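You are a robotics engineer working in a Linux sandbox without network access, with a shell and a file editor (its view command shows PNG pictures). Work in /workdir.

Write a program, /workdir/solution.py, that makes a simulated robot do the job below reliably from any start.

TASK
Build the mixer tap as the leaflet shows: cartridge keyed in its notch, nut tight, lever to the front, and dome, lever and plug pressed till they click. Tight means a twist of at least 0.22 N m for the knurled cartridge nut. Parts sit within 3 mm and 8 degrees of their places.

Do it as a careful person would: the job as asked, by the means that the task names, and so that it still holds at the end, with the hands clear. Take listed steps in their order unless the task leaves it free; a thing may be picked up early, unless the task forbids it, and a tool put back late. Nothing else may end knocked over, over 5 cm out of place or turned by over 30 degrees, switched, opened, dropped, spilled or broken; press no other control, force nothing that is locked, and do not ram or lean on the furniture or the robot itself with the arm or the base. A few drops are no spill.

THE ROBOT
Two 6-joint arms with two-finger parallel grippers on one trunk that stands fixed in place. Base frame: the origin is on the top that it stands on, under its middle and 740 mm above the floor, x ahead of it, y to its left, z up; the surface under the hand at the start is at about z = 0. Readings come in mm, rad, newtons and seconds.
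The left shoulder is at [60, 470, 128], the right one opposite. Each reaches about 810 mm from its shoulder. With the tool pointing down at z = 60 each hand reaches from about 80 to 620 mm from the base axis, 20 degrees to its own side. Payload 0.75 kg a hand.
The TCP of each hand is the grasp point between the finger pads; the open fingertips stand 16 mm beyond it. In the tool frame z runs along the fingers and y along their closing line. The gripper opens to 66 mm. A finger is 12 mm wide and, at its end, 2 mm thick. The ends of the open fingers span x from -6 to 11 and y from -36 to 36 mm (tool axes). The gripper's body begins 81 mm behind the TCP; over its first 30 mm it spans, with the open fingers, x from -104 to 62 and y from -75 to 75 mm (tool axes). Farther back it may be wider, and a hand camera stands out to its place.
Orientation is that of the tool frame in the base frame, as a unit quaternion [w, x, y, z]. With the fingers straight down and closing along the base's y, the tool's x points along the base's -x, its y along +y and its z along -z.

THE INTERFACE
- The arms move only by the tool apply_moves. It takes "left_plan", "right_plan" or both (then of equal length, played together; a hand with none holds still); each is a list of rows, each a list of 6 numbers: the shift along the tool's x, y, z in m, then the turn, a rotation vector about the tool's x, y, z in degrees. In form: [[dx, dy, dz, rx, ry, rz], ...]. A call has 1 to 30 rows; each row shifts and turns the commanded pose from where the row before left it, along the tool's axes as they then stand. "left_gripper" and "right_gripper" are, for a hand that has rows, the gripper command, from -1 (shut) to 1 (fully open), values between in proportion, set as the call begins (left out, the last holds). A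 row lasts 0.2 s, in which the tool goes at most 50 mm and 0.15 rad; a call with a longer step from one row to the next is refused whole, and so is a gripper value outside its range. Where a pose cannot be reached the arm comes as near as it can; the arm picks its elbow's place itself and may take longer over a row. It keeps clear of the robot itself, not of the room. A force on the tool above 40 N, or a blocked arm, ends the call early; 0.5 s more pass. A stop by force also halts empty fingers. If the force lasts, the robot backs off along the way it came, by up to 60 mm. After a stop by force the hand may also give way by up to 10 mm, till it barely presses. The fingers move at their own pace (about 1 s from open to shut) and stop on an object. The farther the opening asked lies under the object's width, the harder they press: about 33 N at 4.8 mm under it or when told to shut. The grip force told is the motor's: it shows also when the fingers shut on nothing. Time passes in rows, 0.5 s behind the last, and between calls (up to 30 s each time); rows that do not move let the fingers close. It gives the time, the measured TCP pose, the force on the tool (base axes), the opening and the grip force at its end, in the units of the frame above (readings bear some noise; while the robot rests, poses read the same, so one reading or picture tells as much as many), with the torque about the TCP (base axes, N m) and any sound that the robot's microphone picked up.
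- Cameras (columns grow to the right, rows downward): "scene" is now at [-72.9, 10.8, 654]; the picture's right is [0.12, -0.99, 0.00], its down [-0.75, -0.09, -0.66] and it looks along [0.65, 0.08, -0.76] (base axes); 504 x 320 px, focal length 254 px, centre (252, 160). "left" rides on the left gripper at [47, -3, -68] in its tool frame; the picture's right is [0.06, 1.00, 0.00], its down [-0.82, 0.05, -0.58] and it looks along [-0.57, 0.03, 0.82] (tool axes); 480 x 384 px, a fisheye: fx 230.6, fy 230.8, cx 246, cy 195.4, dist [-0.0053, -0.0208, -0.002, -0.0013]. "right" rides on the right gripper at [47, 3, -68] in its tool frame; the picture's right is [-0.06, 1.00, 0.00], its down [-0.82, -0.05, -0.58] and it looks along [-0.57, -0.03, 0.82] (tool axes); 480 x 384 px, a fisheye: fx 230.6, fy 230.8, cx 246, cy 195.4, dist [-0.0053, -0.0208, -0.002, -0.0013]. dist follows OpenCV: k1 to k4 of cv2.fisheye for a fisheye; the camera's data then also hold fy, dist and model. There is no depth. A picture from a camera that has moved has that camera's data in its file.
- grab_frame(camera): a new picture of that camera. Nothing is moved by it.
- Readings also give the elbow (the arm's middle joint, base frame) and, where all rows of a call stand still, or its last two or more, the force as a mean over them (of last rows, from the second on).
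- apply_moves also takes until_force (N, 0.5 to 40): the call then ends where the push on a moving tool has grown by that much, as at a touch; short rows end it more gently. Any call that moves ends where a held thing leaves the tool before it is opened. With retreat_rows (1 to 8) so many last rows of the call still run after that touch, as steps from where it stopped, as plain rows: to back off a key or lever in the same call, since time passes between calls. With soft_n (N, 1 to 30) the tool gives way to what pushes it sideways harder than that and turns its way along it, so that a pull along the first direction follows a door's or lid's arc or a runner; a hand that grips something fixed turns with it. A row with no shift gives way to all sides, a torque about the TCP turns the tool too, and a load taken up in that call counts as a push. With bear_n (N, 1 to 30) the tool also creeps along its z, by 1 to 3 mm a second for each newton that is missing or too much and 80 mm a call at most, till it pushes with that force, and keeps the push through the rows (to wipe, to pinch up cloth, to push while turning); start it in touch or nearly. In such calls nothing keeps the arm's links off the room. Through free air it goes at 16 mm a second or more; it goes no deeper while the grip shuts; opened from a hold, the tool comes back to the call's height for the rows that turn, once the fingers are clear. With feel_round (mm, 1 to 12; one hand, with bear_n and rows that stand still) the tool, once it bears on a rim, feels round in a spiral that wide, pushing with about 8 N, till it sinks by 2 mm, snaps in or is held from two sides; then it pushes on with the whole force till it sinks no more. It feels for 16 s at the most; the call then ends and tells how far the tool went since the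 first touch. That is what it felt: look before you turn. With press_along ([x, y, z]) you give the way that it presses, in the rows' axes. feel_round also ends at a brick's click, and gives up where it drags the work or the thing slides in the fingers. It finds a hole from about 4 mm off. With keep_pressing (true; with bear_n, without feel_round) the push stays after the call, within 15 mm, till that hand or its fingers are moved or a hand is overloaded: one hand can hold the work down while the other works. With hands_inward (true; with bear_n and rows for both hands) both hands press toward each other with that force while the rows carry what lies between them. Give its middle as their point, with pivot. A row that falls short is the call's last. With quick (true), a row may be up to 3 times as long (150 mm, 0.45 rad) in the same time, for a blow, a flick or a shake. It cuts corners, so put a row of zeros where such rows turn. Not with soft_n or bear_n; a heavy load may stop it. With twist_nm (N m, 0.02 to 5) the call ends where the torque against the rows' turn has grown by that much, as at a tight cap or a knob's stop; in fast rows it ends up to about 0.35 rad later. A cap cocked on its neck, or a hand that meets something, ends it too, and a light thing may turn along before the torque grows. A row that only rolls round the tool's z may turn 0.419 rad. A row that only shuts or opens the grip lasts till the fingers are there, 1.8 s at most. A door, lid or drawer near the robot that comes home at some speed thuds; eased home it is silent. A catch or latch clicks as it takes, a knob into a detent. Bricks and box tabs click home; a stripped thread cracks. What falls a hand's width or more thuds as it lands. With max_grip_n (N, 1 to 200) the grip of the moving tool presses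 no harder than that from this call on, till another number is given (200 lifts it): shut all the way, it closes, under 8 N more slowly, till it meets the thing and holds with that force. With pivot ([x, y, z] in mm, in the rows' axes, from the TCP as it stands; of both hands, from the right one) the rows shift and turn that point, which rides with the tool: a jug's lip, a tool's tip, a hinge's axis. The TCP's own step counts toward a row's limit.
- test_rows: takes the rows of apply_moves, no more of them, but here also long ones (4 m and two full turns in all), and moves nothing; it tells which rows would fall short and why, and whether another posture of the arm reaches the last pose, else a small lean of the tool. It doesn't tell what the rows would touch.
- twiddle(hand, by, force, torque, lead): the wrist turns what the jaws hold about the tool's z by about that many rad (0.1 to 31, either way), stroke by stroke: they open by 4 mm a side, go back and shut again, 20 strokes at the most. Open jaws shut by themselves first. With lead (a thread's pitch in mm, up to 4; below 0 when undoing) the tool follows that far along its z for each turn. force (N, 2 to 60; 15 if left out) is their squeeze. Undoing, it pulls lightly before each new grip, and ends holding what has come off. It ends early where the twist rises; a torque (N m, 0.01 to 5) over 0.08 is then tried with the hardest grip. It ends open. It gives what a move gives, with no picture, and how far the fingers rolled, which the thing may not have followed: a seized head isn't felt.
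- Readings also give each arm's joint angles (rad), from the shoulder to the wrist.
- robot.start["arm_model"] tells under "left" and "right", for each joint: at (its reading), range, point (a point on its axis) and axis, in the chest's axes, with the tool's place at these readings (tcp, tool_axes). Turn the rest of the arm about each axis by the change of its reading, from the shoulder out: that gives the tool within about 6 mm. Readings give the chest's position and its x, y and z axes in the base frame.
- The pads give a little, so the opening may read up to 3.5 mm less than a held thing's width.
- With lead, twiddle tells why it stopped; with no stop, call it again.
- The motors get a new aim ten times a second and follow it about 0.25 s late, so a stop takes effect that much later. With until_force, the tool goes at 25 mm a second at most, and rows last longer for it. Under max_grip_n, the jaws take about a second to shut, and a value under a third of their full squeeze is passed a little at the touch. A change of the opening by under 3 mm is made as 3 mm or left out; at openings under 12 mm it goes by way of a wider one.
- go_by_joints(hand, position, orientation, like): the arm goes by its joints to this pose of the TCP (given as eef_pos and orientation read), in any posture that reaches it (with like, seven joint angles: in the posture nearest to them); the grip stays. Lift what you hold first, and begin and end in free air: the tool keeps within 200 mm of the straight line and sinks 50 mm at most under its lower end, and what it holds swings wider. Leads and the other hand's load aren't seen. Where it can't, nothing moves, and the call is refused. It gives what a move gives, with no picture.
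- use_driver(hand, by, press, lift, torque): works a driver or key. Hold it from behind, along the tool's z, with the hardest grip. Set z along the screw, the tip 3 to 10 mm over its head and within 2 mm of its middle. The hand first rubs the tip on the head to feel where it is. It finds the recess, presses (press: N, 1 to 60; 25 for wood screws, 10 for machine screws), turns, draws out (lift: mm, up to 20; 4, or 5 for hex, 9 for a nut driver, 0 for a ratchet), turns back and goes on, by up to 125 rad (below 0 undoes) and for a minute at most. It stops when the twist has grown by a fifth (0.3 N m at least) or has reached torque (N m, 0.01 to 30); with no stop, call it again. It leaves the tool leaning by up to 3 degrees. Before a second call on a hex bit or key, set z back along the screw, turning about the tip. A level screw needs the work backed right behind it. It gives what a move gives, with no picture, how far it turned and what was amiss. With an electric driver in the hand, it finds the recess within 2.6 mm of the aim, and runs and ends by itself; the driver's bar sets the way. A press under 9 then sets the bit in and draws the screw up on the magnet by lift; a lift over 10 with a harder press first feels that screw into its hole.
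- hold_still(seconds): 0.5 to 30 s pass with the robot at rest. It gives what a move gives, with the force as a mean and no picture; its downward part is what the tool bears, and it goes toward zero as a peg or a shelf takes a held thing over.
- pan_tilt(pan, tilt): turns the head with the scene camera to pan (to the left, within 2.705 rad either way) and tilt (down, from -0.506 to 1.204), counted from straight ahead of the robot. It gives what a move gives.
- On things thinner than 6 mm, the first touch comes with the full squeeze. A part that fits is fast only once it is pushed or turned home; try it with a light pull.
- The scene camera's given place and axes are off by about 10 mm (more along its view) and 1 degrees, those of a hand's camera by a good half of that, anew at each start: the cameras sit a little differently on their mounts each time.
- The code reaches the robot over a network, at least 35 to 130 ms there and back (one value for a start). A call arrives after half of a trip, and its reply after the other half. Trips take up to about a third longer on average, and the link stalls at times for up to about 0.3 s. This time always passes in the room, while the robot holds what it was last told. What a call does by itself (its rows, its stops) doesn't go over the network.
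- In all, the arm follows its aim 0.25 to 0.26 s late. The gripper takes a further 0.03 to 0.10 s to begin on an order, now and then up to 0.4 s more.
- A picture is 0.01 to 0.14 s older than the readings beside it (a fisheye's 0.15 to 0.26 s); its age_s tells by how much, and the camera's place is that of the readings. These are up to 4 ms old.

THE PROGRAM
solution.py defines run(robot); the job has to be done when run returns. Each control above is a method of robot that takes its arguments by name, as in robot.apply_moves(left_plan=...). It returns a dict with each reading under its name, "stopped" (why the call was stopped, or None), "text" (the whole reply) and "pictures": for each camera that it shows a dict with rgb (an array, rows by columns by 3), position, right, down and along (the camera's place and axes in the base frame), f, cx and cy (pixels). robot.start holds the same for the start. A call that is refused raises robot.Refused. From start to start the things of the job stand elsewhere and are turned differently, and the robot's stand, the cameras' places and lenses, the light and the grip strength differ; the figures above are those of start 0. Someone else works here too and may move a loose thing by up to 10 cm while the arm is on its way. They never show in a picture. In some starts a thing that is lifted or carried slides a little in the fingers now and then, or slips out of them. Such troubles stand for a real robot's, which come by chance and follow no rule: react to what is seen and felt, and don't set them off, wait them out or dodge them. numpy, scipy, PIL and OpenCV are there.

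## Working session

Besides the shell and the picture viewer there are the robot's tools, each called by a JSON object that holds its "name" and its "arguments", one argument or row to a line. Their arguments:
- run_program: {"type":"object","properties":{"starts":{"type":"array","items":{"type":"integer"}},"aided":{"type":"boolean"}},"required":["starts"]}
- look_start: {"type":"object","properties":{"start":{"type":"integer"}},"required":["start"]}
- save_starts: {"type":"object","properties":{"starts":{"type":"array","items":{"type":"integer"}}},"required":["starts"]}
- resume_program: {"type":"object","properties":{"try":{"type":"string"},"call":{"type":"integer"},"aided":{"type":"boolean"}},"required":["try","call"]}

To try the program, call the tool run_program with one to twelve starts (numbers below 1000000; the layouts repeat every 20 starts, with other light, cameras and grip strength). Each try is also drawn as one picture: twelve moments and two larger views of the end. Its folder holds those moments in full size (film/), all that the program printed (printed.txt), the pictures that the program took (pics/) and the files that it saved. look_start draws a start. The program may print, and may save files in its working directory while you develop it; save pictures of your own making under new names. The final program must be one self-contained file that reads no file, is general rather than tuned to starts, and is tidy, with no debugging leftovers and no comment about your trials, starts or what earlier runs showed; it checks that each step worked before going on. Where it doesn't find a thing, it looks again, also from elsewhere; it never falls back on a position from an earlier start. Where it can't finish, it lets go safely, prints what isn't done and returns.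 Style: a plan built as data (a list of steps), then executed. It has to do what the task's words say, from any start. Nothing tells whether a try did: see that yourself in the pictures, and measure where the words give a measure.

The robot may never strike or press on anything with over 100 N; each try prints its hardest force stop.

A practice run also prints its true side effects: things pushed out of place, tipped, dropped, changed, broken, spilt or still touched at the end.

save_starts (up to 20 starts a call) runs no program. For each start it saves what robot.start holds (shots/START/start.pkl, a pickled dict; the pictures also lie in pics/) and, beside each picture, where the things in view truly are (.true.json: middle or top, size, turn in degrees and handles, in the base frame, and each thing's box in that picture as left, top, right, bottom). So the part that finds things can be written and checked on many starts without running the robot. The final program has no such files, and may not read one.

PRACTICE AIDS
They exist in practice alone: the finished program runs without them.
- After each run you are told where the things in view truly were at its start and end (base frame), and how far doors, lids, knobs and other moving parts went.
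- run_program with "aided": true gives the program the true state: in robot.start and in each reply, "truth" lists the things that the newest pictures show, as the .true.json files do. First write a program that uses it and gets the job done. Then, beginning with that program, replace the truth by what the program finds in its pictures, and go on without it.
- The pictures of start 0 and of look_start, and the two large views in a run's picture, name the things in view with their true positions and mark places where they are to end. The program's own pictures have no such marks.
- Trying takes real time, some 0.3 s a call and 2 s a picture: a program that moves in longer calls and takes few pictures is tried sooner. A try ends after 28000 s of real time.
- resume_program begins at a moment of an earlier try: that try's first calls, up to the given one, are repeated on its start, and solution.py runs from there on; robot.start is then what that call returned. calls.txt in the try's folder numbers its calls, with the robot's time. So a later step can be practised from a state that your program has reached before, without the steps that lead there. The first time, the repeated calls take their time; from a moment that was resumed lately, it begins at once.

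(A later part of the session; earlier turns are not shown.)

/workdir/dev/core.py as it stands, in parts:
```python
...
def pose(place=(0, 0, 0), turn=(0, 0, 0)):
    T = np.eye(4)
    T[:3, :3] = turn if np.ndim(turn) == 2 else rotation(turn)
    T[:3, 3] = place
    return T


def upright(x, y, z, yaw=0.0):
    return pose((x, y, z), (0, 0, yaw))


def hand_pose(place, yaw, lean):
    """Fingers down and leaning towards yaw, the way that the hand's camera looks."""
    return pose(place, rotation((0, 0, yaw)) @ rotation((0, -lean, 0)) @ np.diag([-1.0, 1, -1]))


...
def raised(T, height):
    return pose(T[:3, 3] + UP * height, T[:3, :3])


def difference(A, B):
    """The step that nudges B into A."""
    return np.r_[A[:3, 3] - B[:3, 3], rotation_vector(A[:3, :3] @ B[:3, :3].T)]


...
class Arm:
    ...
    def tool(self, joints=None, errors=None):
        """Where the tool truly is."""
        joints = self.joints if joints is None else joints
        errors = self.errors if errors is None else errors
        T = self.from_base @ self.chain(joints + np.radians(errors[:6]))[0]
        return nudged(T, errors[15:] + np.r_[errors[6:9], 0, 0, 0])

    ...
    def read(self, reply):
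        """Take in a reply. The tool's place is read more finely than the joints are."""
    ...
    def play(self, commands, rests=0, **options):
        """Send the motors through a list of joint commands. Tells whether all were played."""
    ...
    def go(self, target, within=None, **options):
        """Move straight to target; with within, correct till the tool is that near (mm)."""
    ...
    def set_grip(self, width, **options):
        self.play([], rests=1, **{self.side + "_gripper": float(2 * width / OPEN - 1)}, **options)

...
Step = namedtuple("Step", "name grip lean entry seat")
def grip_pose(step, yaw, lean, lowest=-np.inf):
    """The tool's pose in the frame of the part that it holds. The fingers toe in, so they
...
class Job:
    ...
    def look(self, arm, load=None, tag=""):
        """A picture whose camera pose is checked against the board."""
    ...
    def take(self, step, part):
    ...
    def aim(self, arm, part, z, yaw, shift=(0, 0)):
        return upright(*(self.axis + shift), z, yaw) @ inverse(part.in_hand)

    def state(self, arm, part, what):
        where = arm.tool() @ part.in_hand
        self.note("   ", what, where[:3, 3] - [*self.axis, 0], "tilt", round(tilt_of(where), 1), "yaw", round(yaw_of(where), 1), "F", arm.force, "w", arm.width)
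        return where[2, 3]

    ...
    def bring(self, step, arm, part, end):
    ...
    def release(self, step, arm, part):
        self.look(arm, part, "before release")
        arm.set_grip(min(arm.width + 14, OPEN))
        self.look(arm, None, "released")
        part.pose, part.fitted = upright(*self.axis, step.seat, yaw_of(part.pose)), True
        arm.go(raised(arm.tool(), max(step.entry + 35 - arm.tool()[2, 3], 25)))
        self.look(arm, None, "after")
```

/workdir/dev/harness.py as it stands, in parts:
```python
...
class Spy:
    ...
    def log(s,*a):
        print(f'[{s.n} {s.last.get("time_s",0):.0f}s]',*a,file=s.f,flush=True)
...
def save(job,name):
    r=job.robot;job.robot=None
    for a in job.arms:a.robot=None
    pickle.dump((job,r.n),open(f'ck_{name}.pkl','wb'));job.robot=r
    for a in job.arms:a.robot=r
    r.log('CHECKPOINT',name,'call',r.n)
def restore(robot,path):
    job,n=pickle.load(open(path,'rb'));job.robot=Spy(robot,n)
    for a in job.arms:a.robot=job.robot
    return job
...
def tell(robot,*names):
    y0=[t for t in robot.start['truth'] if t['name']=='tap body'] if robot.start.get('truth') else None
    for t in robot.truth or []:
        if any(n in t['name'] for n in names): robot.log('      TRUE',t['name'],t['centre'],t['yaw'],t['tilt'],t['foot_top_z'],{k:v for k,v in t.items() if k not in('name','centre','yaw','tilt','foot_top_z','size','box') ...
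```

```bash
cd /workdir; cat > solution.py <<'E'
import sys; sys.path.insert(0,'/workdir/dev')
from core import *
from harness import *
def run(robot):
    job=restore(robot,'/workdir/runs/020_start0/ck_done4.pkl');robot=job.robot
    [p for p in job.parts if p.name=='cartridge'][0].pose[2,3]=92
    st=Step('nut',(24,4,19),10,144,120);i=5
    part=[p for p in job.parts if p.name==st.name and not p.fitted][0]
    arm,end=job.take(st,part);tell(robot,st.name[:5]);save(job,f'took{i}')
    job.bring(st,arm,part,end);tell(robot,st.name[:5],'body');save(job,f'over{i}')
    for z in (134,126,119):
        ok=arm.go(job.aim(arm,part,z,end),free=False);job.state(arm,part,f'down {z}')
    job.release(st,arm,part);tell(robot,'nut');save(job,f'done{i}')
    T=upright(0,0,120)@grip_pose(st,30,0)
    arm.set_grip(62)
    arm.go(raised(T,40));arm.go(raised(T,20));job.look(arm);arm.go(raised(T,8));arm.go(T,within=1);job.look(arm);save(job,'pre')
    for k in range(6):
        arm.read(robot.twiddle(hand=arm.side,by=6.28,force=15,torque=0.3,lead=1.5))
        job.look(arm);tell(robot,'nut','cartr');robot.log(difference(arm.tool(),T),arm.width,arm.joints)
E
```

```text
(no output)
```

{"name": "resume_program", "arguments": {
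  "try": "020_start0",
  "call": 215,
  "aided": true
}}

```text
start 0: the program ran to its end; ended at 347 s after 48 calls; force stops 0; side effects: mx slide is still touched; mx nut is still touched; picture: runs/021_start0/film.png
truly, at the start (base frame, mm): black base ring middle [245.0, 145.0, 26.0], turned -90.0 degrees; white slide ring middle [245.0, 240.0, 23.0], turned -90.0 degrees; white slide ring middle [330.0, 200.0, 23.0], turned -90.0 degrees; swivel spout middle [420.0, 187.0, 60.0], turned 90.0 degrees; blue tap cartridge middle [244.0, -116.0, 47.0], turned -55.0 degrees; knurled cartridge nut middle [245.0, -210.0, 22.0], turned -90.0 degrees; chrome dome middle [330.0, -125.0, 35.0], turned -90.0 degrees; tap lever middle [420.0, -93.0, 37.0], turned 0.0 degrees; red lever plug middle [341.0, -234.0, 19.0], turned -95.0 degrees; tap body middle [275.0, 10.0, 68.0], turned -90.0 degrees; tap parts board middle [330.0, 10.0, 28.0], turned -90.0 degrees; mixer tap leaflet middle [619.0, -17.0, 133.0], turned -78.0 degrees; folded blue t-shirt middle [391.0, -447.0, 29.0], turned -89.0 degrees; blue work t-shirt middle [378.0, 479.0, 54.0], its own corners (two of the hem, then the upper outer ends) [[467.0, 449.0, 2.0], [418.0, 468.0, 1.0], [481.0, 540.0, 16.0], [451.0, 522.0, 5.0]], the middle of its top edge [349.0, 484.0, 98.0], 10% lying open; folded blue t-shirt middle [397.0, -443.0, 9.0], turned -91.0 degrees
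truly, at the end (base frame, mm): black base ring middle [276.0, 10.0, 30.0], turned -95.0 degrees; white slide ring middle [276.0, 10.0, 39.0], turned -104.0 degrees; white slide ring middle [275.0, 10.0, 95.0], turned -111.0 degrees; swivel spout middle [224.0, 60.0, 83.0], turned 136.0 degrees; blue tap cartridge middle [274.0, 10.0, 127.0], turned -91.0 degrees; knurled cartridge nut middle [275.0, 10.0, 130.0], turned 164.0 degrees; chrome dome middle [330.0, -125.0, 35.0], turned -90.0 degrees; tap lever middle [421.0, -94.0, 35.0], turned 1.0 degrees; red lever plug middle [341.0, -234.0, 19.0], turned -95.0 degrees; tap body middle [275.0, 10.0, 68.0], turned -90.0 degrees; tap parts board middle [330.0, 10.0, 28.0], turned -90.0 degrees; blue work t-shirt middle [378.0, 479.0, 54.0], its own corners (two of the hem, then the upper outer ends) [[467.0, 449.0, 2.0], [418.0, 468.0, 1.0], [481.0, 540.0, 16.0], [451.0, 522.0, 5.0]], the middle of its top edge [349.0, 484.0, 98.0], 10% lying open; mixer tap leaflet middle [619.0, -17.0, 133.0], turned -78.0 degrees
```

```bash
cd /workdir; cut -c1-420 runs/021_start0/log.txt | grep -v ' look ' | tail -n +12
```

```text
[228 259s] route right [  0.42  -0.31 188.74] room 24 top 208
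[231 266s]    hold 47.9 [ 0.39 -0.1   0.09  0.06  2.36 -0.09] 50 0.64 in hand [ 7.64  0.18 21.65] tilt 2.8
[234 268s]    hold 47.9 [ 0.31  0.1  -0.53 -0.01  1.55  0.01] 55 0.73 in hand [ 7.95  0.28 21.12] tilt 2.1
[234 268s]     over [  0.96  -0.62 146.23] tilt 2.1 yaw -84.2 F [4.73 8.03 0.7 ] w 47.9
[234 268s]       TRUE knurled cartridge nut [277.0, 11.0, 154.0] -84.0 2 [143.0, 165.0] {}
[234 268s]       TRUE tap body [275.0, 10.0, 68.0] -90.0 0 [12.0, 124.0] {}
[234 268s] CHECKPOINT over5 call 234
[235 270s]     down 134 [ -0.44  -0.13 132.9 ] tilt 0.4 yaw -84.4 F [ 4.62  7.43 -0.1 ] w 47.9
[236 271s]     down 126 [ -0.57  -0.33 123.17] tilt 0.4 yaw -84.2 F [0.51 0.59 1.5 ] w 47.9
[237 272s]     down 119 [ -0.75  -0.61 121.67] tilt 0.2 yaw -83.9 F [-1.04 -2.28 10.4 ] w 47.9
[242 275s]       TRUE knurled cartridge nut [275.0, 10.0, 130.0] -84.0 0 [120.0, 139.0] {}
[242 275s] CHECKPOINT done5 call 242
[251 285s] CHECKPOINT pre call 251
[252 339s]    >> twiddle {'hand': 'right', 'by': 6.28, 'force': 15, 'torque': 0.3, 'lead': 1.5} the grip shut on nothing | fingers rolled: 1.937 strokes: 3 stopped: the grip shut on nothing
[253 339s]       TRUE blue tap cartridge [274.0, 10.0, 127.0] -91.0 1 [92.0, 162.0] {}
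[253 339s]       TRUE knurled cartridge nut [275.0, 10.0, 130.0] 165.0 0 [120.0, 139.0] {}
[253 339s] [   0.2     0.08  -26.76    0.66    0.63 -137.57] 49.0 [1.14 0.63 1.02 0.03 1.46 3.07]
[254 341s]    >> twiddle {'hand': 'right', 'by': 6.28, 'force': 15, 'torque': 0.3, 'lead': 1.5} the jaws are shut, and hold nothing | fingers rolled: 0.0 strokes: 0 stopped: the jaws are shut, and hold nothing
[255 341s]       TRUE blue tap cartridge [274.0, 10.0, 127.0] -91.0 1 [92.0, 162.0] {}
[255 341s]       TRUE knurled cartridge nut [275.0, 10.0, 130.0] 164.0 0 [120.0, 139.0] {}
[255 341s] [   0.46    0.57  -26.68    0.88    0.86 -137.7 ] 48.6 [1.14 0.63 1.02 0.03 1.46 3.07]
[256 342s]    >> twiddle {'hand': 'right', 'by': 6.28, 'force': 15, 'torque': 0.3, 'lead': 1.5} the jaws are shut, and hold nothing | fingers rolled: 0.0 strokes: 0 stopped: the jaws are shut, and hold nothing
[257 342s]       TRUE blue tap cartridge [274.0, 10.0, 127.0] -91.0 1 [92.0, 162.0] {}
[257 342s]       TRUE knurled cartridge nut [275.0, 10.0, 130.0] 164.0 0 [120.0, 139.0] {}
[257 342s] [   0.42    0.56  -26.66    1.05    0.7  -137.68] 48.6 [1.14 0.63 1.02 0.03 1.46 3.07]
[258 344s]    >> twiddle {'hand': 'right', 'by': 6.28, 'force': 15, 'torque': 0.3, 'lead': 1.5} the jaws are shut, and hold nothing | fingers rolled: 0.0 strokes: 0 stopped: the jaws are shut, and hold nothing
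[259 344s]       TRUE blue tap cartridge [274.0, 10.0, 127.0] -91.0 1 [92.0, 162.0] {}
[259 344s]       TRUE knurled cartridge nut [275.0, 10.0, 130.0] 164.0 0 [120.0, 139.0] {}
[259 344s] [   0.46    0.47  -26.57    1.14    0.61 -137.77] 48.6 [1.14 0.63 1.02 0.03 1.46 3.07]
[260 345s]    >> twiddle {'hand': 'right', 'by': 6.28, 'force': 15, 'torque': 0.3, 'lead': 1.5} the jaws are shut, and hold nothing | fingers rolled: 0.0 strokes: 0 stopped: the jaws are shut, and hold nothing
[261 345s]       TRUE blue tap cartridge [274.0, 10.0, 127.0] -91.0 1 [92.0, 162.0] {}
[261 345s]       TRUE knurled cartridge nut [275.0, 10.0, 130.0] 164.0 0 [120.0, 139.0] {}
[261 345s] [   0.44    0.45  -26.58    1.13    0.62 -137.79] 48.6 [1.14 0.63 1.02 0.03 1.46 3.07]
[262 347s]    >> twiddle {'hand': 'right', 'by': 6.28, 'force': 15, 'torque': 0.3, 'lead': 1.5} the jaws are shut, and hold nothing | fingers rolled: 0.0 strokes: 0 stopped: the jaws are shut, and hold nothing
[263 347s]       TRUE blue tap cartridge [274.0, 10.0, 127.0] -91.0 1 [92.0, 162.0] {}
[263 347s]       TRUE knurled cartridge nut [275.0, 10.0, 130.0] 164.0 0 [120.0, 139.0] {}
[263 347s] [   0.48    0.47  -26.56    1.27    0.51 -137.74] 48.6 [1.14 0.63 1.02 0.03 1.46 3.07]
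```

```bash
cd /workdir; cat > solution.py <<'E'
import sys; sys.path.insert(0,'/workdir/dev')
from core import *
from harness import *
def run(robot):
    job=restore(robot,'/workdir/runs/021_start0/ck_pre.pkl');robot=job.robot
    arm=job.arms[1]
    T=hand_pose((0,0,120+3+16),30,0)
    arm.go(raised(T,12));arm.go(raised(T,6));arm.go(T,within=0.8)
    def roll(to,**kw):
        c=arm.command.copy();c[5]=to
        ok=arm.play([c],rests=2,**kw)
        robot.log('roll',round(to,2),round(arm.joints[5],3),ok,'M',arm.reply['right_torque'],'F',arm.force,'w',arm.width,difference(arm.tool(),T)[:5]);return ok
    for k in range(6):
        roll(-2.8);job.look(arm);tell(robot,'nut')
        arm.set_grip(0,max_grip_n=20)
        for to in (-1.4,0,1.4,2.8):
            if not roll(to,twist_nm=0.3): break
        else:
            arm.set_grip(60);continue
        job.look(arm);tell(robot,'nut');save(job,'tight')
        for _ in range(8):
            roll(arm.command[5]+0.03)
            if abs(arm.reply['right_torque'][2])>0.45: break
        arm.set_grip(60);job.look(arm);tell(robot,'nut','body');save(job,'done')
        break
E
```

```text
(no output)
```

{"name": "resume_program", "arguments": {
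  "try": "021_start0",
  "call": 251,
  "aided": true
}}

```text
start 0: the program ran to its end; ended at 389 s after 43 calls; force stops 0; side effects: none; picture: runs/022_start0/film.png
truly, at the start (base frame, mm): black base ring middle [245.0, 145.0, 26.0], turned -90.0 degrees; white slide ring middle [245.0, 240.0, 23.0], turned -90.0 degrees; white slide ring middle [330.0, 200.0, 23.0], turned -90.0 degrees; swivel spout middle [420.0, 187.0, 60.0], turned 90.0 degrees; blue tap cartridge middle [244.0, -116.0, 47.0], turned -55.0 degrees; knurled cartridge nut middle [245.0, -210.0, 22.0], turned -90.0 degrees; chrome dome middle [330.0, -125.0, 35.0], turned -90.0 degrees; tap lever middle [420.0, -93.0, 37.0], turned 0.0 degrees; red lever plug middle [341.0, -234.0, 19.0], turned -95.0 degrees; tap body middle [275.0, 10.0, 68.0], turned -90.0 degrees; tap parts board middle [330.0, 10.0, 28.0], turned -90.0 degrees; mixer tap leaflet middle [619.0, -17.0, 133.0], turned -78.0 degrees; folded blue t-shirt middle [391.0, -447.0, 29.0], turned -89.0 degrees; blue work t-shirt middle [378.0, 479.0, 54.0], its own corners (two of the hem, then the upper outer ends) [[467.0, 449.0, 2.0], [418.0, 468.0, 1.0], [481.0, 540.0, 16.0], [451.0, 522.0, 5.0]], the middle of its top edge [349.0, 484.0, 98.0], 10% lying open; folded blue t-shirt middle [397.0, -443.0, 9.0], turned -91.0 degrees
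truly, at the end (base frame, mm): black base ring middle [276.0, 10.0, 30.0], turned -95.0 degrees; white slide ring middle [276.0, 10.0, 39.0], turned -104.0 degrees; white slide ring middle [275.0, 11.0, 95.0], turned -115.0 degrees; swivel spout middle [224.0, 60.0, 83.0], turned 136.0 degrees; blue tap cartridge middle [273.0, 10.0, 126.0], turned -91.0 degrees; knurled cartridge nut middle [275.0, 10.0, 125.0], turned -149.0 degrees; chrome dome middle [330.0, -125.0, 35.0], turned -90.0 degrees; tap lever middle [422.0, -94.0, 35.0], turned 2.0 degrees; red lever plug middle [341.0, -234.0, 19.0], turned -95.0 degrees; tap body middle [275.0, 10.0, 68.0], turned -90.0 degrees; tap parts board middle [330.0, 10.0, 28.0], turned -90.0 degrees; blue work t-shirt middle [378.0, 479.0, 54.0], its own corners (two of the hem, then the upper outer ends) [[467.0, 449.0, 2.0], [418.0, 468.0, 1.0], [481.0, 540.0, 16.0], [451.0, 522.0, 5.0]], the middle of its top edge [349.0, 484.0, 98.0], 10% lying open; mixer tap leaflet middle [619.0, -17.0, 133.0], turned -78.0 degrees
```

```bash
cd /workdir; cut -c1-220 runs/022_start0/log.txt | grep -v ' look '| sed 's/  */ /g'
```

```text
[256 296s] roll -2.8 -2.794 True M [0.1, -0.11, -0.06] F [-1.87 -3.58 -2.61] w 61.9 [-0.38 -0.08 0.57 -0.24 0.11]
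[257 296s] TRUE knurled cartridge nut [275.0, 10.0, 130.0] -84.0 0 [120.0, 139.0] {}
[259 301s] roll -1.4 -1.401 True M [0.02, 0.09, 0.05] F [ 0.9 1.92 -0.33] w 49.3 [-0.82 0.24 1.62 0.22 -0.08]
[260 304s] roll 0 -0.003 True M [0.17, -0.17, 0.05] F [-1.53 -2.2 0.18] w 49.3 [-0.35 0.67 1.33 0.22 -0.17]
[261 307s] roll 1.4 1.389 True M [-0.37, -0.01, 0.07] F [2.5 5.07 3.18] w 49.3 [-0.07 0.2 1.1 0.21 -0.15]
[262 311s] roll 2.8 2.791 True M [-0.16, -0.16, 0.04] F [0.82 3.76 0.36] w 49.3 [-0.26 -0.21 0.6 0.15 -0.06]
[265 322s] roll -2.8 -2.8 True M [-0.07, 0.05, -0.03] F [2.72 5.64 1.94] w 60.2 [-0.05 -0. 2.16 0.03 0.45]
[266 322s] TRUE knurled cartridge nut [275.0, 10.0, 129.0] -43.0 0 [119.0, 138.0] {}
[268 327s] roll -1.4 -1.412 True M [0.22, -0.13, 0.03] F [-0.05 0.34 0.1 ] w 47.9 [-0.34 -0.06 1.97 0.13 -0.29]
[269 330s] roll 0 -0.012 True M [-0.29, -0.16, 0.06] F [2.82 7.26 5.57] w 47.9 [-0.42 0.14 1.63 0.28 -0.4 ]
[270 334s] roll 1.4 1.393 True M [-0.05, 0.01, 0.06] F [-0.56 -0.26 -0.62] w 47.9 [-0.53 -0.14 1.3 0.31 -0.16]
[271 337s] roll 2.8 2.789 True M [0.25, -0.21, 0.05] F [-1.19 -1.79 -0.49] w 47.9 [-0.44 -0.13 1.02 0.31 0.07]
[274 348s] roll -2.8 -2.803 True M [-0.04, 0.02, 0.02] F [-1.93 -3.31 -1.52] w 59.8 [-0.45 -0.21 3.47 0.04 0.46]
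[275 348s] TRUE knurled cartridge nut [275.0, 10.0, 128.0] -3.0 0 [118.0, 137.0] {}
[277 353s] roll -1.4 -1.415 True M [0.06, -0.06, 0.03] F [0.97 1.92 0.17] w 49.0 [-0.31 -0.1 3.12 0.25 -0.45]
[278 356s] roll 0 -0.014 True M [-0.01, -0.11, -0.01] F [-0.87 -1.64 -0.12] w 49.0 [-0.38 -0.19 2.96 0.2 -0.35]
[279 360s] roll 1.4 1.384 True M [0.01, -0.04, 0.03] F [-0.37 0.26 0.26] w 49.0 [-0.64 -0.11 2.78 0.32 -0.17]
[280 363s] roll 2.8 2.784 True M [0.06, -0.13, 0.09] F [-0.77 -1. 0.02] w 49.0 [-0.52 0.06 2.6 0.33 0.21]
[283 375s] roll -2.8 -2.808 True M [0.07, -0.05, 0.03] F [-1.38 -2.81 -2. ] w 59.8 [-0.1 -0.23 3.44 0.24 0.44]
[284 375s] TRUE knurled cartridge nut [275.0, 10.0, 126.0] 36.0 0 [117.0, 136.0] {}
[286 379s] roll -1.4 -1.417 True M [0.19, -0.15, 0.06] F [-1.66 -2.54 0.08] w 49.6 [-0.43 -0.14 3.26 0.25 -0.44]
[287 383s] roll 0 -0.021 True M [0.03, -0.16, 0.09] F [-1.01 -1.49 -0.27] w 49.6 [-0.45 -0.04 3.02 0.22 -0.37]
[288 385s] >> apply_moves {'twist_nm': 0.3} stopped in row 8 (right hand): the torque grew by the amount asked; the commanded pose is now the measured one | stopped in row 8 (right hand): the torque grew by the amount
[288 385s] roll 1.4 0.668 False M [-0.12, 0.08, -0.14] F [0.66 3.69 2.3 ] w 48.3 [-0.3 -0.13 3.03 0.26 -0.38]
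[289 385s] TRUE knurled cartridge nut [275.0, 10.0, 125.0] -149.0 0 [116.0, 135.0] {}
[289 385s] CHECKPOINT tight call 289
[290 386s] roll 0.7 0.668 True M [-0.25, -0.08, 0.19] F [0.78 1.82 1.79] w 47.9 [-0.52 -0.02 3.27 0.39 -0.27]
[291 387s] roll 0.73 0.688 True M [-0.19, -0.01, 0.43] F [-0.6 -1.87 0. ] w 47.9 [-0.81 -0.26 3.28 0.3 -0.23]
[292 388s] roll 0.76 0.714 True M [-0.14, -0.04, 0.48] F [ 0.37 -0.02 0.46] w 48.3 [-0.81 -0.26 3.28 0.31 -0.22]
[294 389s] TRUE knurled cartridge nut [275.0, 10.0, 125.0] -149.0 0 [116.0, 135.0] {}
[294 389s] TRUE tap body [275.0, 10.0, 68.0] -90.0 0 [12.0, 124.0] {}
[294 389s] CHECKPOINT done call 294
```

```bash
cd /workdir; ls; ls src dev runs; wc -l src/*.py; cat dev/build.sh
```

```text
dev
pics
runs
shots
solution.py
src
start0
dev:
V0.pkl
__pycache__
ba.py
ba1.pkl
ba1.py
ba2.py
build.sh
cam.py
core.py
edge.py
err1.py
finger.pkl
fingerfit.py
fingerfit2.py
fitc.py
harness.py
kin.py
kq.py
lib0.py
mont.py
mv.py
plot.py
prep.py
rectv.py
reg0.pkl
reg0.py
starts.pkl
t0.py
t1.py
vv.py

runs:
002_start4
003_start0
004_start0
005_start0
006_start1
006_start12
006_start7
007_start0
008_start0
009_start0
010_start0
011_start0
012_start0
013_start0
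014_start0
015_start0
016_start0
017_start0
018_start0
019_start0
020_start0
021_start0
022_start0

src:
a_geom.py
b_view.py
c_arm.py
d_parts.py
e_kinds.py
f_job.py
   99 src/a_geom.py
  184 src/b_view.py
  295 src/c_arm.py
   47 src/d_parts.py
  113 src/e_kinds.py
  274 src/f_job.py
 1012 total
#!/bin/bash
cat /workdir/src/[a-z]_*.py > /workdir/dev/core.py
```

```bash
cd /workdir; cat src/a_geom.py src/b_view.py
```

```text
from collections import namedtuple

import cv2
import numpy as np

UP = np.array([0.0, 0.0, 1.0])


class Trouble(Exception):
    """A step did not work out as planned."""


# ------------------------------------------------------------------ geometry
# Poses are 4 x 4 matrices in mm. Unless said otherwise they are given in the board
# frame: origin on the table under the tap body, x to the back, y to the left, z up.

def unit(v):
    return v / (np.linalg.norm(v, axis=-1, keepdims=True) + 1e-12)


def wrap(degrees):
    return (degrees + 180) % 360 - 180


def rotation(degrees):
    return cv2.Rodrigues(np.radians(np.asarray(degrees, float)))[0]


def rotation_vector(R):
    skew = np.array([R[2, 1] - R[1, 2], R[0, 2] - R[2, 0], R[1, 0] - R[0, 1]]) / 2
    sine, cosine = np.linalg.norm(skew), (np.trace(R) - 1) / 2
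    if cosine < -0.99:
        return np.degrees(cv2.Rodrigues(np.ascontiguousarray(R))[0].ravel())
    return unit(skew) * np.degrees(np.arctan2(sine, cosine))


def pose(place=(0, 0, 0), turn=(0, 0, 0)):
    T = np.eye(4)
    T[:3, :3] = turn if np.ndim(turn) == 2 else rotation(turn)
    T[:3, 3] = place
    return T


def upright(x, y, z, yaw=0.0):
    return pose((x, y, z), (0, 0, yaw))


def hand_pose(place, yaw, lean):
    """Fingers down and leaning towards yaw, the way that the hand's camera looks."""
    return pose(place, rotation((0, 0, yaw)) @ rotation((0, -lean, 0)) @ np.diag([-1.0, 1, -1]))


def inverse(T):
    return pose(-T[:3, :3].T @ T[:3, 3], T[:3, :3].T)


def carry(T, points):
    return np.asarray(points, float) @ T[:3, :3].T + T[:3, 3]


def nudged(T, step):
    """T shifted by step[:3] (mm) and turned about its own origin by step[3:] (degrees)."""
    return pose(T[:3, 3] + step[:3], rotation(step[3:]) @ T[:3, :3])


def raised(T, height):
    return pose(T[:3, 3] + UP * height, T[:3, :3])


def difference(A, B):
    """The step that nudges B into A."""
    return np.r_[A[:3, 3] - B[:3, 3], rotation_vector(A[:3, :3] @ B[:3, :3].T)]


def yaw_of(T):
    return np.degrees(np.arctan2(T[1, 0], T[0, 0]))


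def tilt_of(T):
    return np.degrees(np.arccos(np.clip(T[2, 2], -1, 1)))


def heading(degrees):
    a = np.radians(degrees)
    return np.stack([np.cos(a), np.sin(a), 0 * a], -1)


def grid(*axes):
    return np.stack(np.meshgrid(*axes, indexing="ij"), -1).reshape(-1, len(axes))


def span(half, step):
    return np.arange(-(half // step), half // step + 1) * step


def slopes(function, size):
    """Value and Jacobian at zero of a function of a vector."""
    value = function(np.zeros(size))
    return value, np.stack([function(1e-3 * e) - value for e in np.eye(size)], -1) / 1e-3


# ------------------------------------------------------------------ outlines
# An outline is an array of edge samples. Each row holds a point, the edge's direction,
# the direction across the edge, and how the colour changes in that direction.

LIGHTER = np.full(3, 0.58)
WARMER = np.array([1.06, 0.0, -1.06])
REDDER = np.array([1.2, -1.2, 0.0])
BESIDE_WHITE = np.array([0.2, -0.4, -1.0])
PLAINER = np.array([-0.4, 0.3, 1.1])
DARKER, COOLER, CHANGED = -LIGHTER, -WARMER, np.zeros(3)


def line(a, b, across, change, count):
    a, b = np.array(a, float), np.array(b, float)
    points = a + (b - a) * ((np.arange(count) + 0.5) / count)[:, None]
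    return np.hstack([points, np.tile(np.r_[unit(b - a), across, change], (count, 1))])


def circle(radius, z, change, count, start=0.0, end=360.0):
    out = heading(start + (end - start) * (np.arange(count) + 0.5) / count)
    return np.hstack([radius * out + z * UP, np.cross(UP, out), out, np.tile(change, (count, 1))])


def flanks(radius, eye):
    """Bearings at which the sides of an upright cylinder are seen edge-on from eye."""
    towards = np.degrees(np.arctan2(eye[1], eye[0]))
    half = np.degrees(np.arccos(min(radius / (np.hypot(*eye[:2]) + 1e-9), 1)))
    return towards - half, towards + half


def far_arc(radius, z, change, count, eye):
    first, second = flanks(radius, eye)
    return circle(radius, z, change, count, second, first + 360)


def near_arc(radius, z, change, count, eye):
    return circle(radius, z, change, count, *flanks(radius, eye))


def sides(radius, low, high, change, count, eye):
    return np.vstack([line(radius * out + low * UP, radius * out + high * UP, out, change, count)
                      for out in heading(np.array(flanks(radius, eye)))])


def rod(a, b, radius, change, count, eye):
    """The two long edges of a round bar from a to b."""
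    a, b = np.array(a, float), np.array(b, float)
    across = unit(np.cross(b - a, eye - a))
    return np.vstack([line(a + radius * out, b + radius * out, out, change, count) for out in (across, -across)])


def placed(T, outline):
    turn = T[:3, :3].T
    return np.hstack([carry(T, outline[:, :3]), outline[:, 3:6] @ turn, outline[:, 6:9] @ turn,
                      outline[:, 9:]])


def drum(radius, low, high):
    """Corner points of a cylinder."""
    rim = radius * heading(np.arange(0.0, 360, 15))
    return np.vstack([rim + low * UP, rim + high * UP])


# ------------------------------------------------------------------ pictures

def pick(image, pixels):
    """Image values at an array of pixel places; zero outside the image."""
    flat = pixels.reshape(-1, 2).astype(np.float32)
    count = len(flat)
    flat = np.vstack([flat, np.zeros((-count % 1024, 2), np.float32)]).reshape(-1, 1024, 2)
    values = cv2.remap(image, flat, None, cv2.INTER_LINEAR)
    return values.reshape(-1, *image.shape[2:])[:count].reshape(pixels.shape[:-1] + image.shape[2:])


def response(step, change):
    """How strongly colour steps go the way that an outline expects."""
    return np.where(np.any(change, -1), (step * change).sum(-1), 0.6 * np.linalg.norm(step, axis=-1))


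class View:
    """A picture, its lens, the camera's pose and the pixels that nothing hides."""

    def __init__(self, picture):
        self.rgb = cv2.GaussianBlur(np.asarray(picture["rgb"], np.float32), (0, 0), 0.6)
        self.focal = np.array([picture["f"], picture.get("fy", picture["f"])])
        self.centre = np.array([picture["cx"], picture["cy"]]) - 0.5
        self.fisheye = picture.get("dist")
        axes = np.array([picture["right"], picture["down"], picture["along"]]).T
        left, _, right = np.linalg.svd(axes)
        self.camera = pose(picture["position"], left @ right)
        rows, columns = np.indices(self.rgb.shape[:2])
        self.clear = np.zeros(rows.shape, np.float32)
        self.clear[3:-3, 3:-3] = 1
        if self.fisheye is not None:
            self.clear[np.hypot(columns - self.centre[0], rows - self.centre[1]) > self.focal[0]] = 0

    def pixels(self, points):
        """Pixel places of points that are given in the camera's frame."""
        off_axis = np.hypot(points[..., 0], points[..., 1]) + 1e-9
        angle = np.minimum(np.arctan2(off_axis, points[..., 2]), 1.5)
        if self.fisheye is None:
            radius = np.tan(angle)
        else:
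            radius = angle * np.polyval([*self.fisheye[::-1], 1], angle * angle)
        return points[..., :2] * (radius / off_axis)[..., None] * self.focal + self.centre

    def seen(self, points):
        return self.pixels(carry(inverse(self.camera), points))

    def without(self, solids):
        """The mask of clear pixels, less those that the given convex solids cover."""
        clear = self.clear.copy()
        for corners in solids:
            ahead = carry(inverse(self.camera), corners)
            ahead = ahead[ahead[:, 2] > 0]
            if len(ahead) > 2:
                cv2.fillConvexPoly(clear, cv2.convexHull(self.pixels(ahead).round().astype(np.int32)), 0)
        return clear

    def project(self, outline):
        """Pixel places and outward normals of an outline given in the camera's frame."""
        points = outline[..., :3]
        places = self.pixels(points)
        along = unit(self.pixels(points + 0.1 * outline[..., 3:6]) - places)
        normals = np.stack([along[..., 1], -along[..., 0]], -1)
        across = self.pixels(points + 0.1 * outline[..., 6:9]) - places
        return places, normals * np.sign((normals * across).sum(-1, keepdims=True))

    def match(self, outline, reach, clear):
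        """For each sample: the best edge within reach pixels, its normal, whether there is
        one, and whether the sample is in sight."""
        places, normals = self.project(outline)
        offsets = span(reach + 2.5, 0.5)
        colours = pick(self.rgb, places[:, None] + offsets[:, None] * normals[:, None])
        steps, offsets = colours[:, 4:] - colours[:, :-4], offsets[2:-2]
        strength = response(steps, outline[:, None, 9:])
        peaks = (strength >= np.roll(strength, 1, 1)) & (strength > np.roll(strength, -1, 1))
        peaks &= (np.abs(offsets) <= reach + 0.5) & (strength > 9)
        best = (peaks * np.minimum(strength, 70) * np.exp(-(offsets / reach) ** 2)).argmax(1)
        # Colour is blurrier than brightness, so the whole step tells the edge's exact place.
        size = np.linalg.norm(steps, axis=-1)
        near = np.abs(offsets - offsets[best][:, None]) <= 1
        top, rows = np.clip((size * near).argmax(1), 1, len(offsets) - 2), np.arange(len(best))
        before, at, after = size[rows, top - 1], size[rows, top], size[rows, top + 1]
        fine = np.clip((before - after) / np.minimum(before - 2 * at + after, -1e-6), -1, 1) / 4
        edges = places + (offsets[top] + fine)[:, None] * normals
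        in_sight = pick(clear, places) > 0.99
        return edges, normals, peaks.any(1) & in_sight & (pick(clear, edges) > 0.99), in_sight

    def rate(self, outlines, blur, clear):
        """Edge support, from 0 to 1, for each of many outlines given in the camera's frame."""
        places, normals = self.project(outlines)
        soft = cv2.GaussianBlur(self.rgb, (0, 0), blur)
        steps = pick(soft, places + blur * normals) - pick(soft, places - blur * normals)
        weights = pick(clear, places)
        support = np.clip(response(steps, outlines[..., 9:]) / 25, -0.3, 1)
        return (support * weights).sum(-1) / (weights.sum(-1) + 0.2 * weights.shape[-1])

    def fit(self, outline_at, spread, reaches, clear, start=None, noise=1.0):
        """Find the parameters whose outline lies on the picture's edges.

        outline_at(parameters) gives the outline in the camera's frame; the parameters are
        expected around zero with the covariance spread."""
        prior = np.linalg.inv(spread)
        values = np.zeros(len(spread)) if start is None else np.array(start, float)
        for reach in reaches:
            edges, normals, found, in_sight = self.match(outline_at(values), reach, clear)

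            def misses(step):
                return ((self.pixels(outline_at(values + step)[:, :3]) - edges) * normals).sum(1)

            miss, slope = slopes(misses, len(values))
            for _ in range(4):
                weights = found / (1 + (3 * miss / reach) ** 2) / (noise * max(1, reach / 3)) ** 2
                information = slope.T @ (slope * weights[:, None]) + prior
                step = -np.linalg.solve(information, slope.T @ (weights * miss) + prior @ values)
                values, miss = values + step, miss + slope @ step
        hits = (found * np.exp(-miss ** 2)).sum()
        return Fit(values, np.linalg.inv(information), hits, hits / max(in_sight.sum(), 1))


Fit = namedtuple("Fit", "values spread hits share")
```

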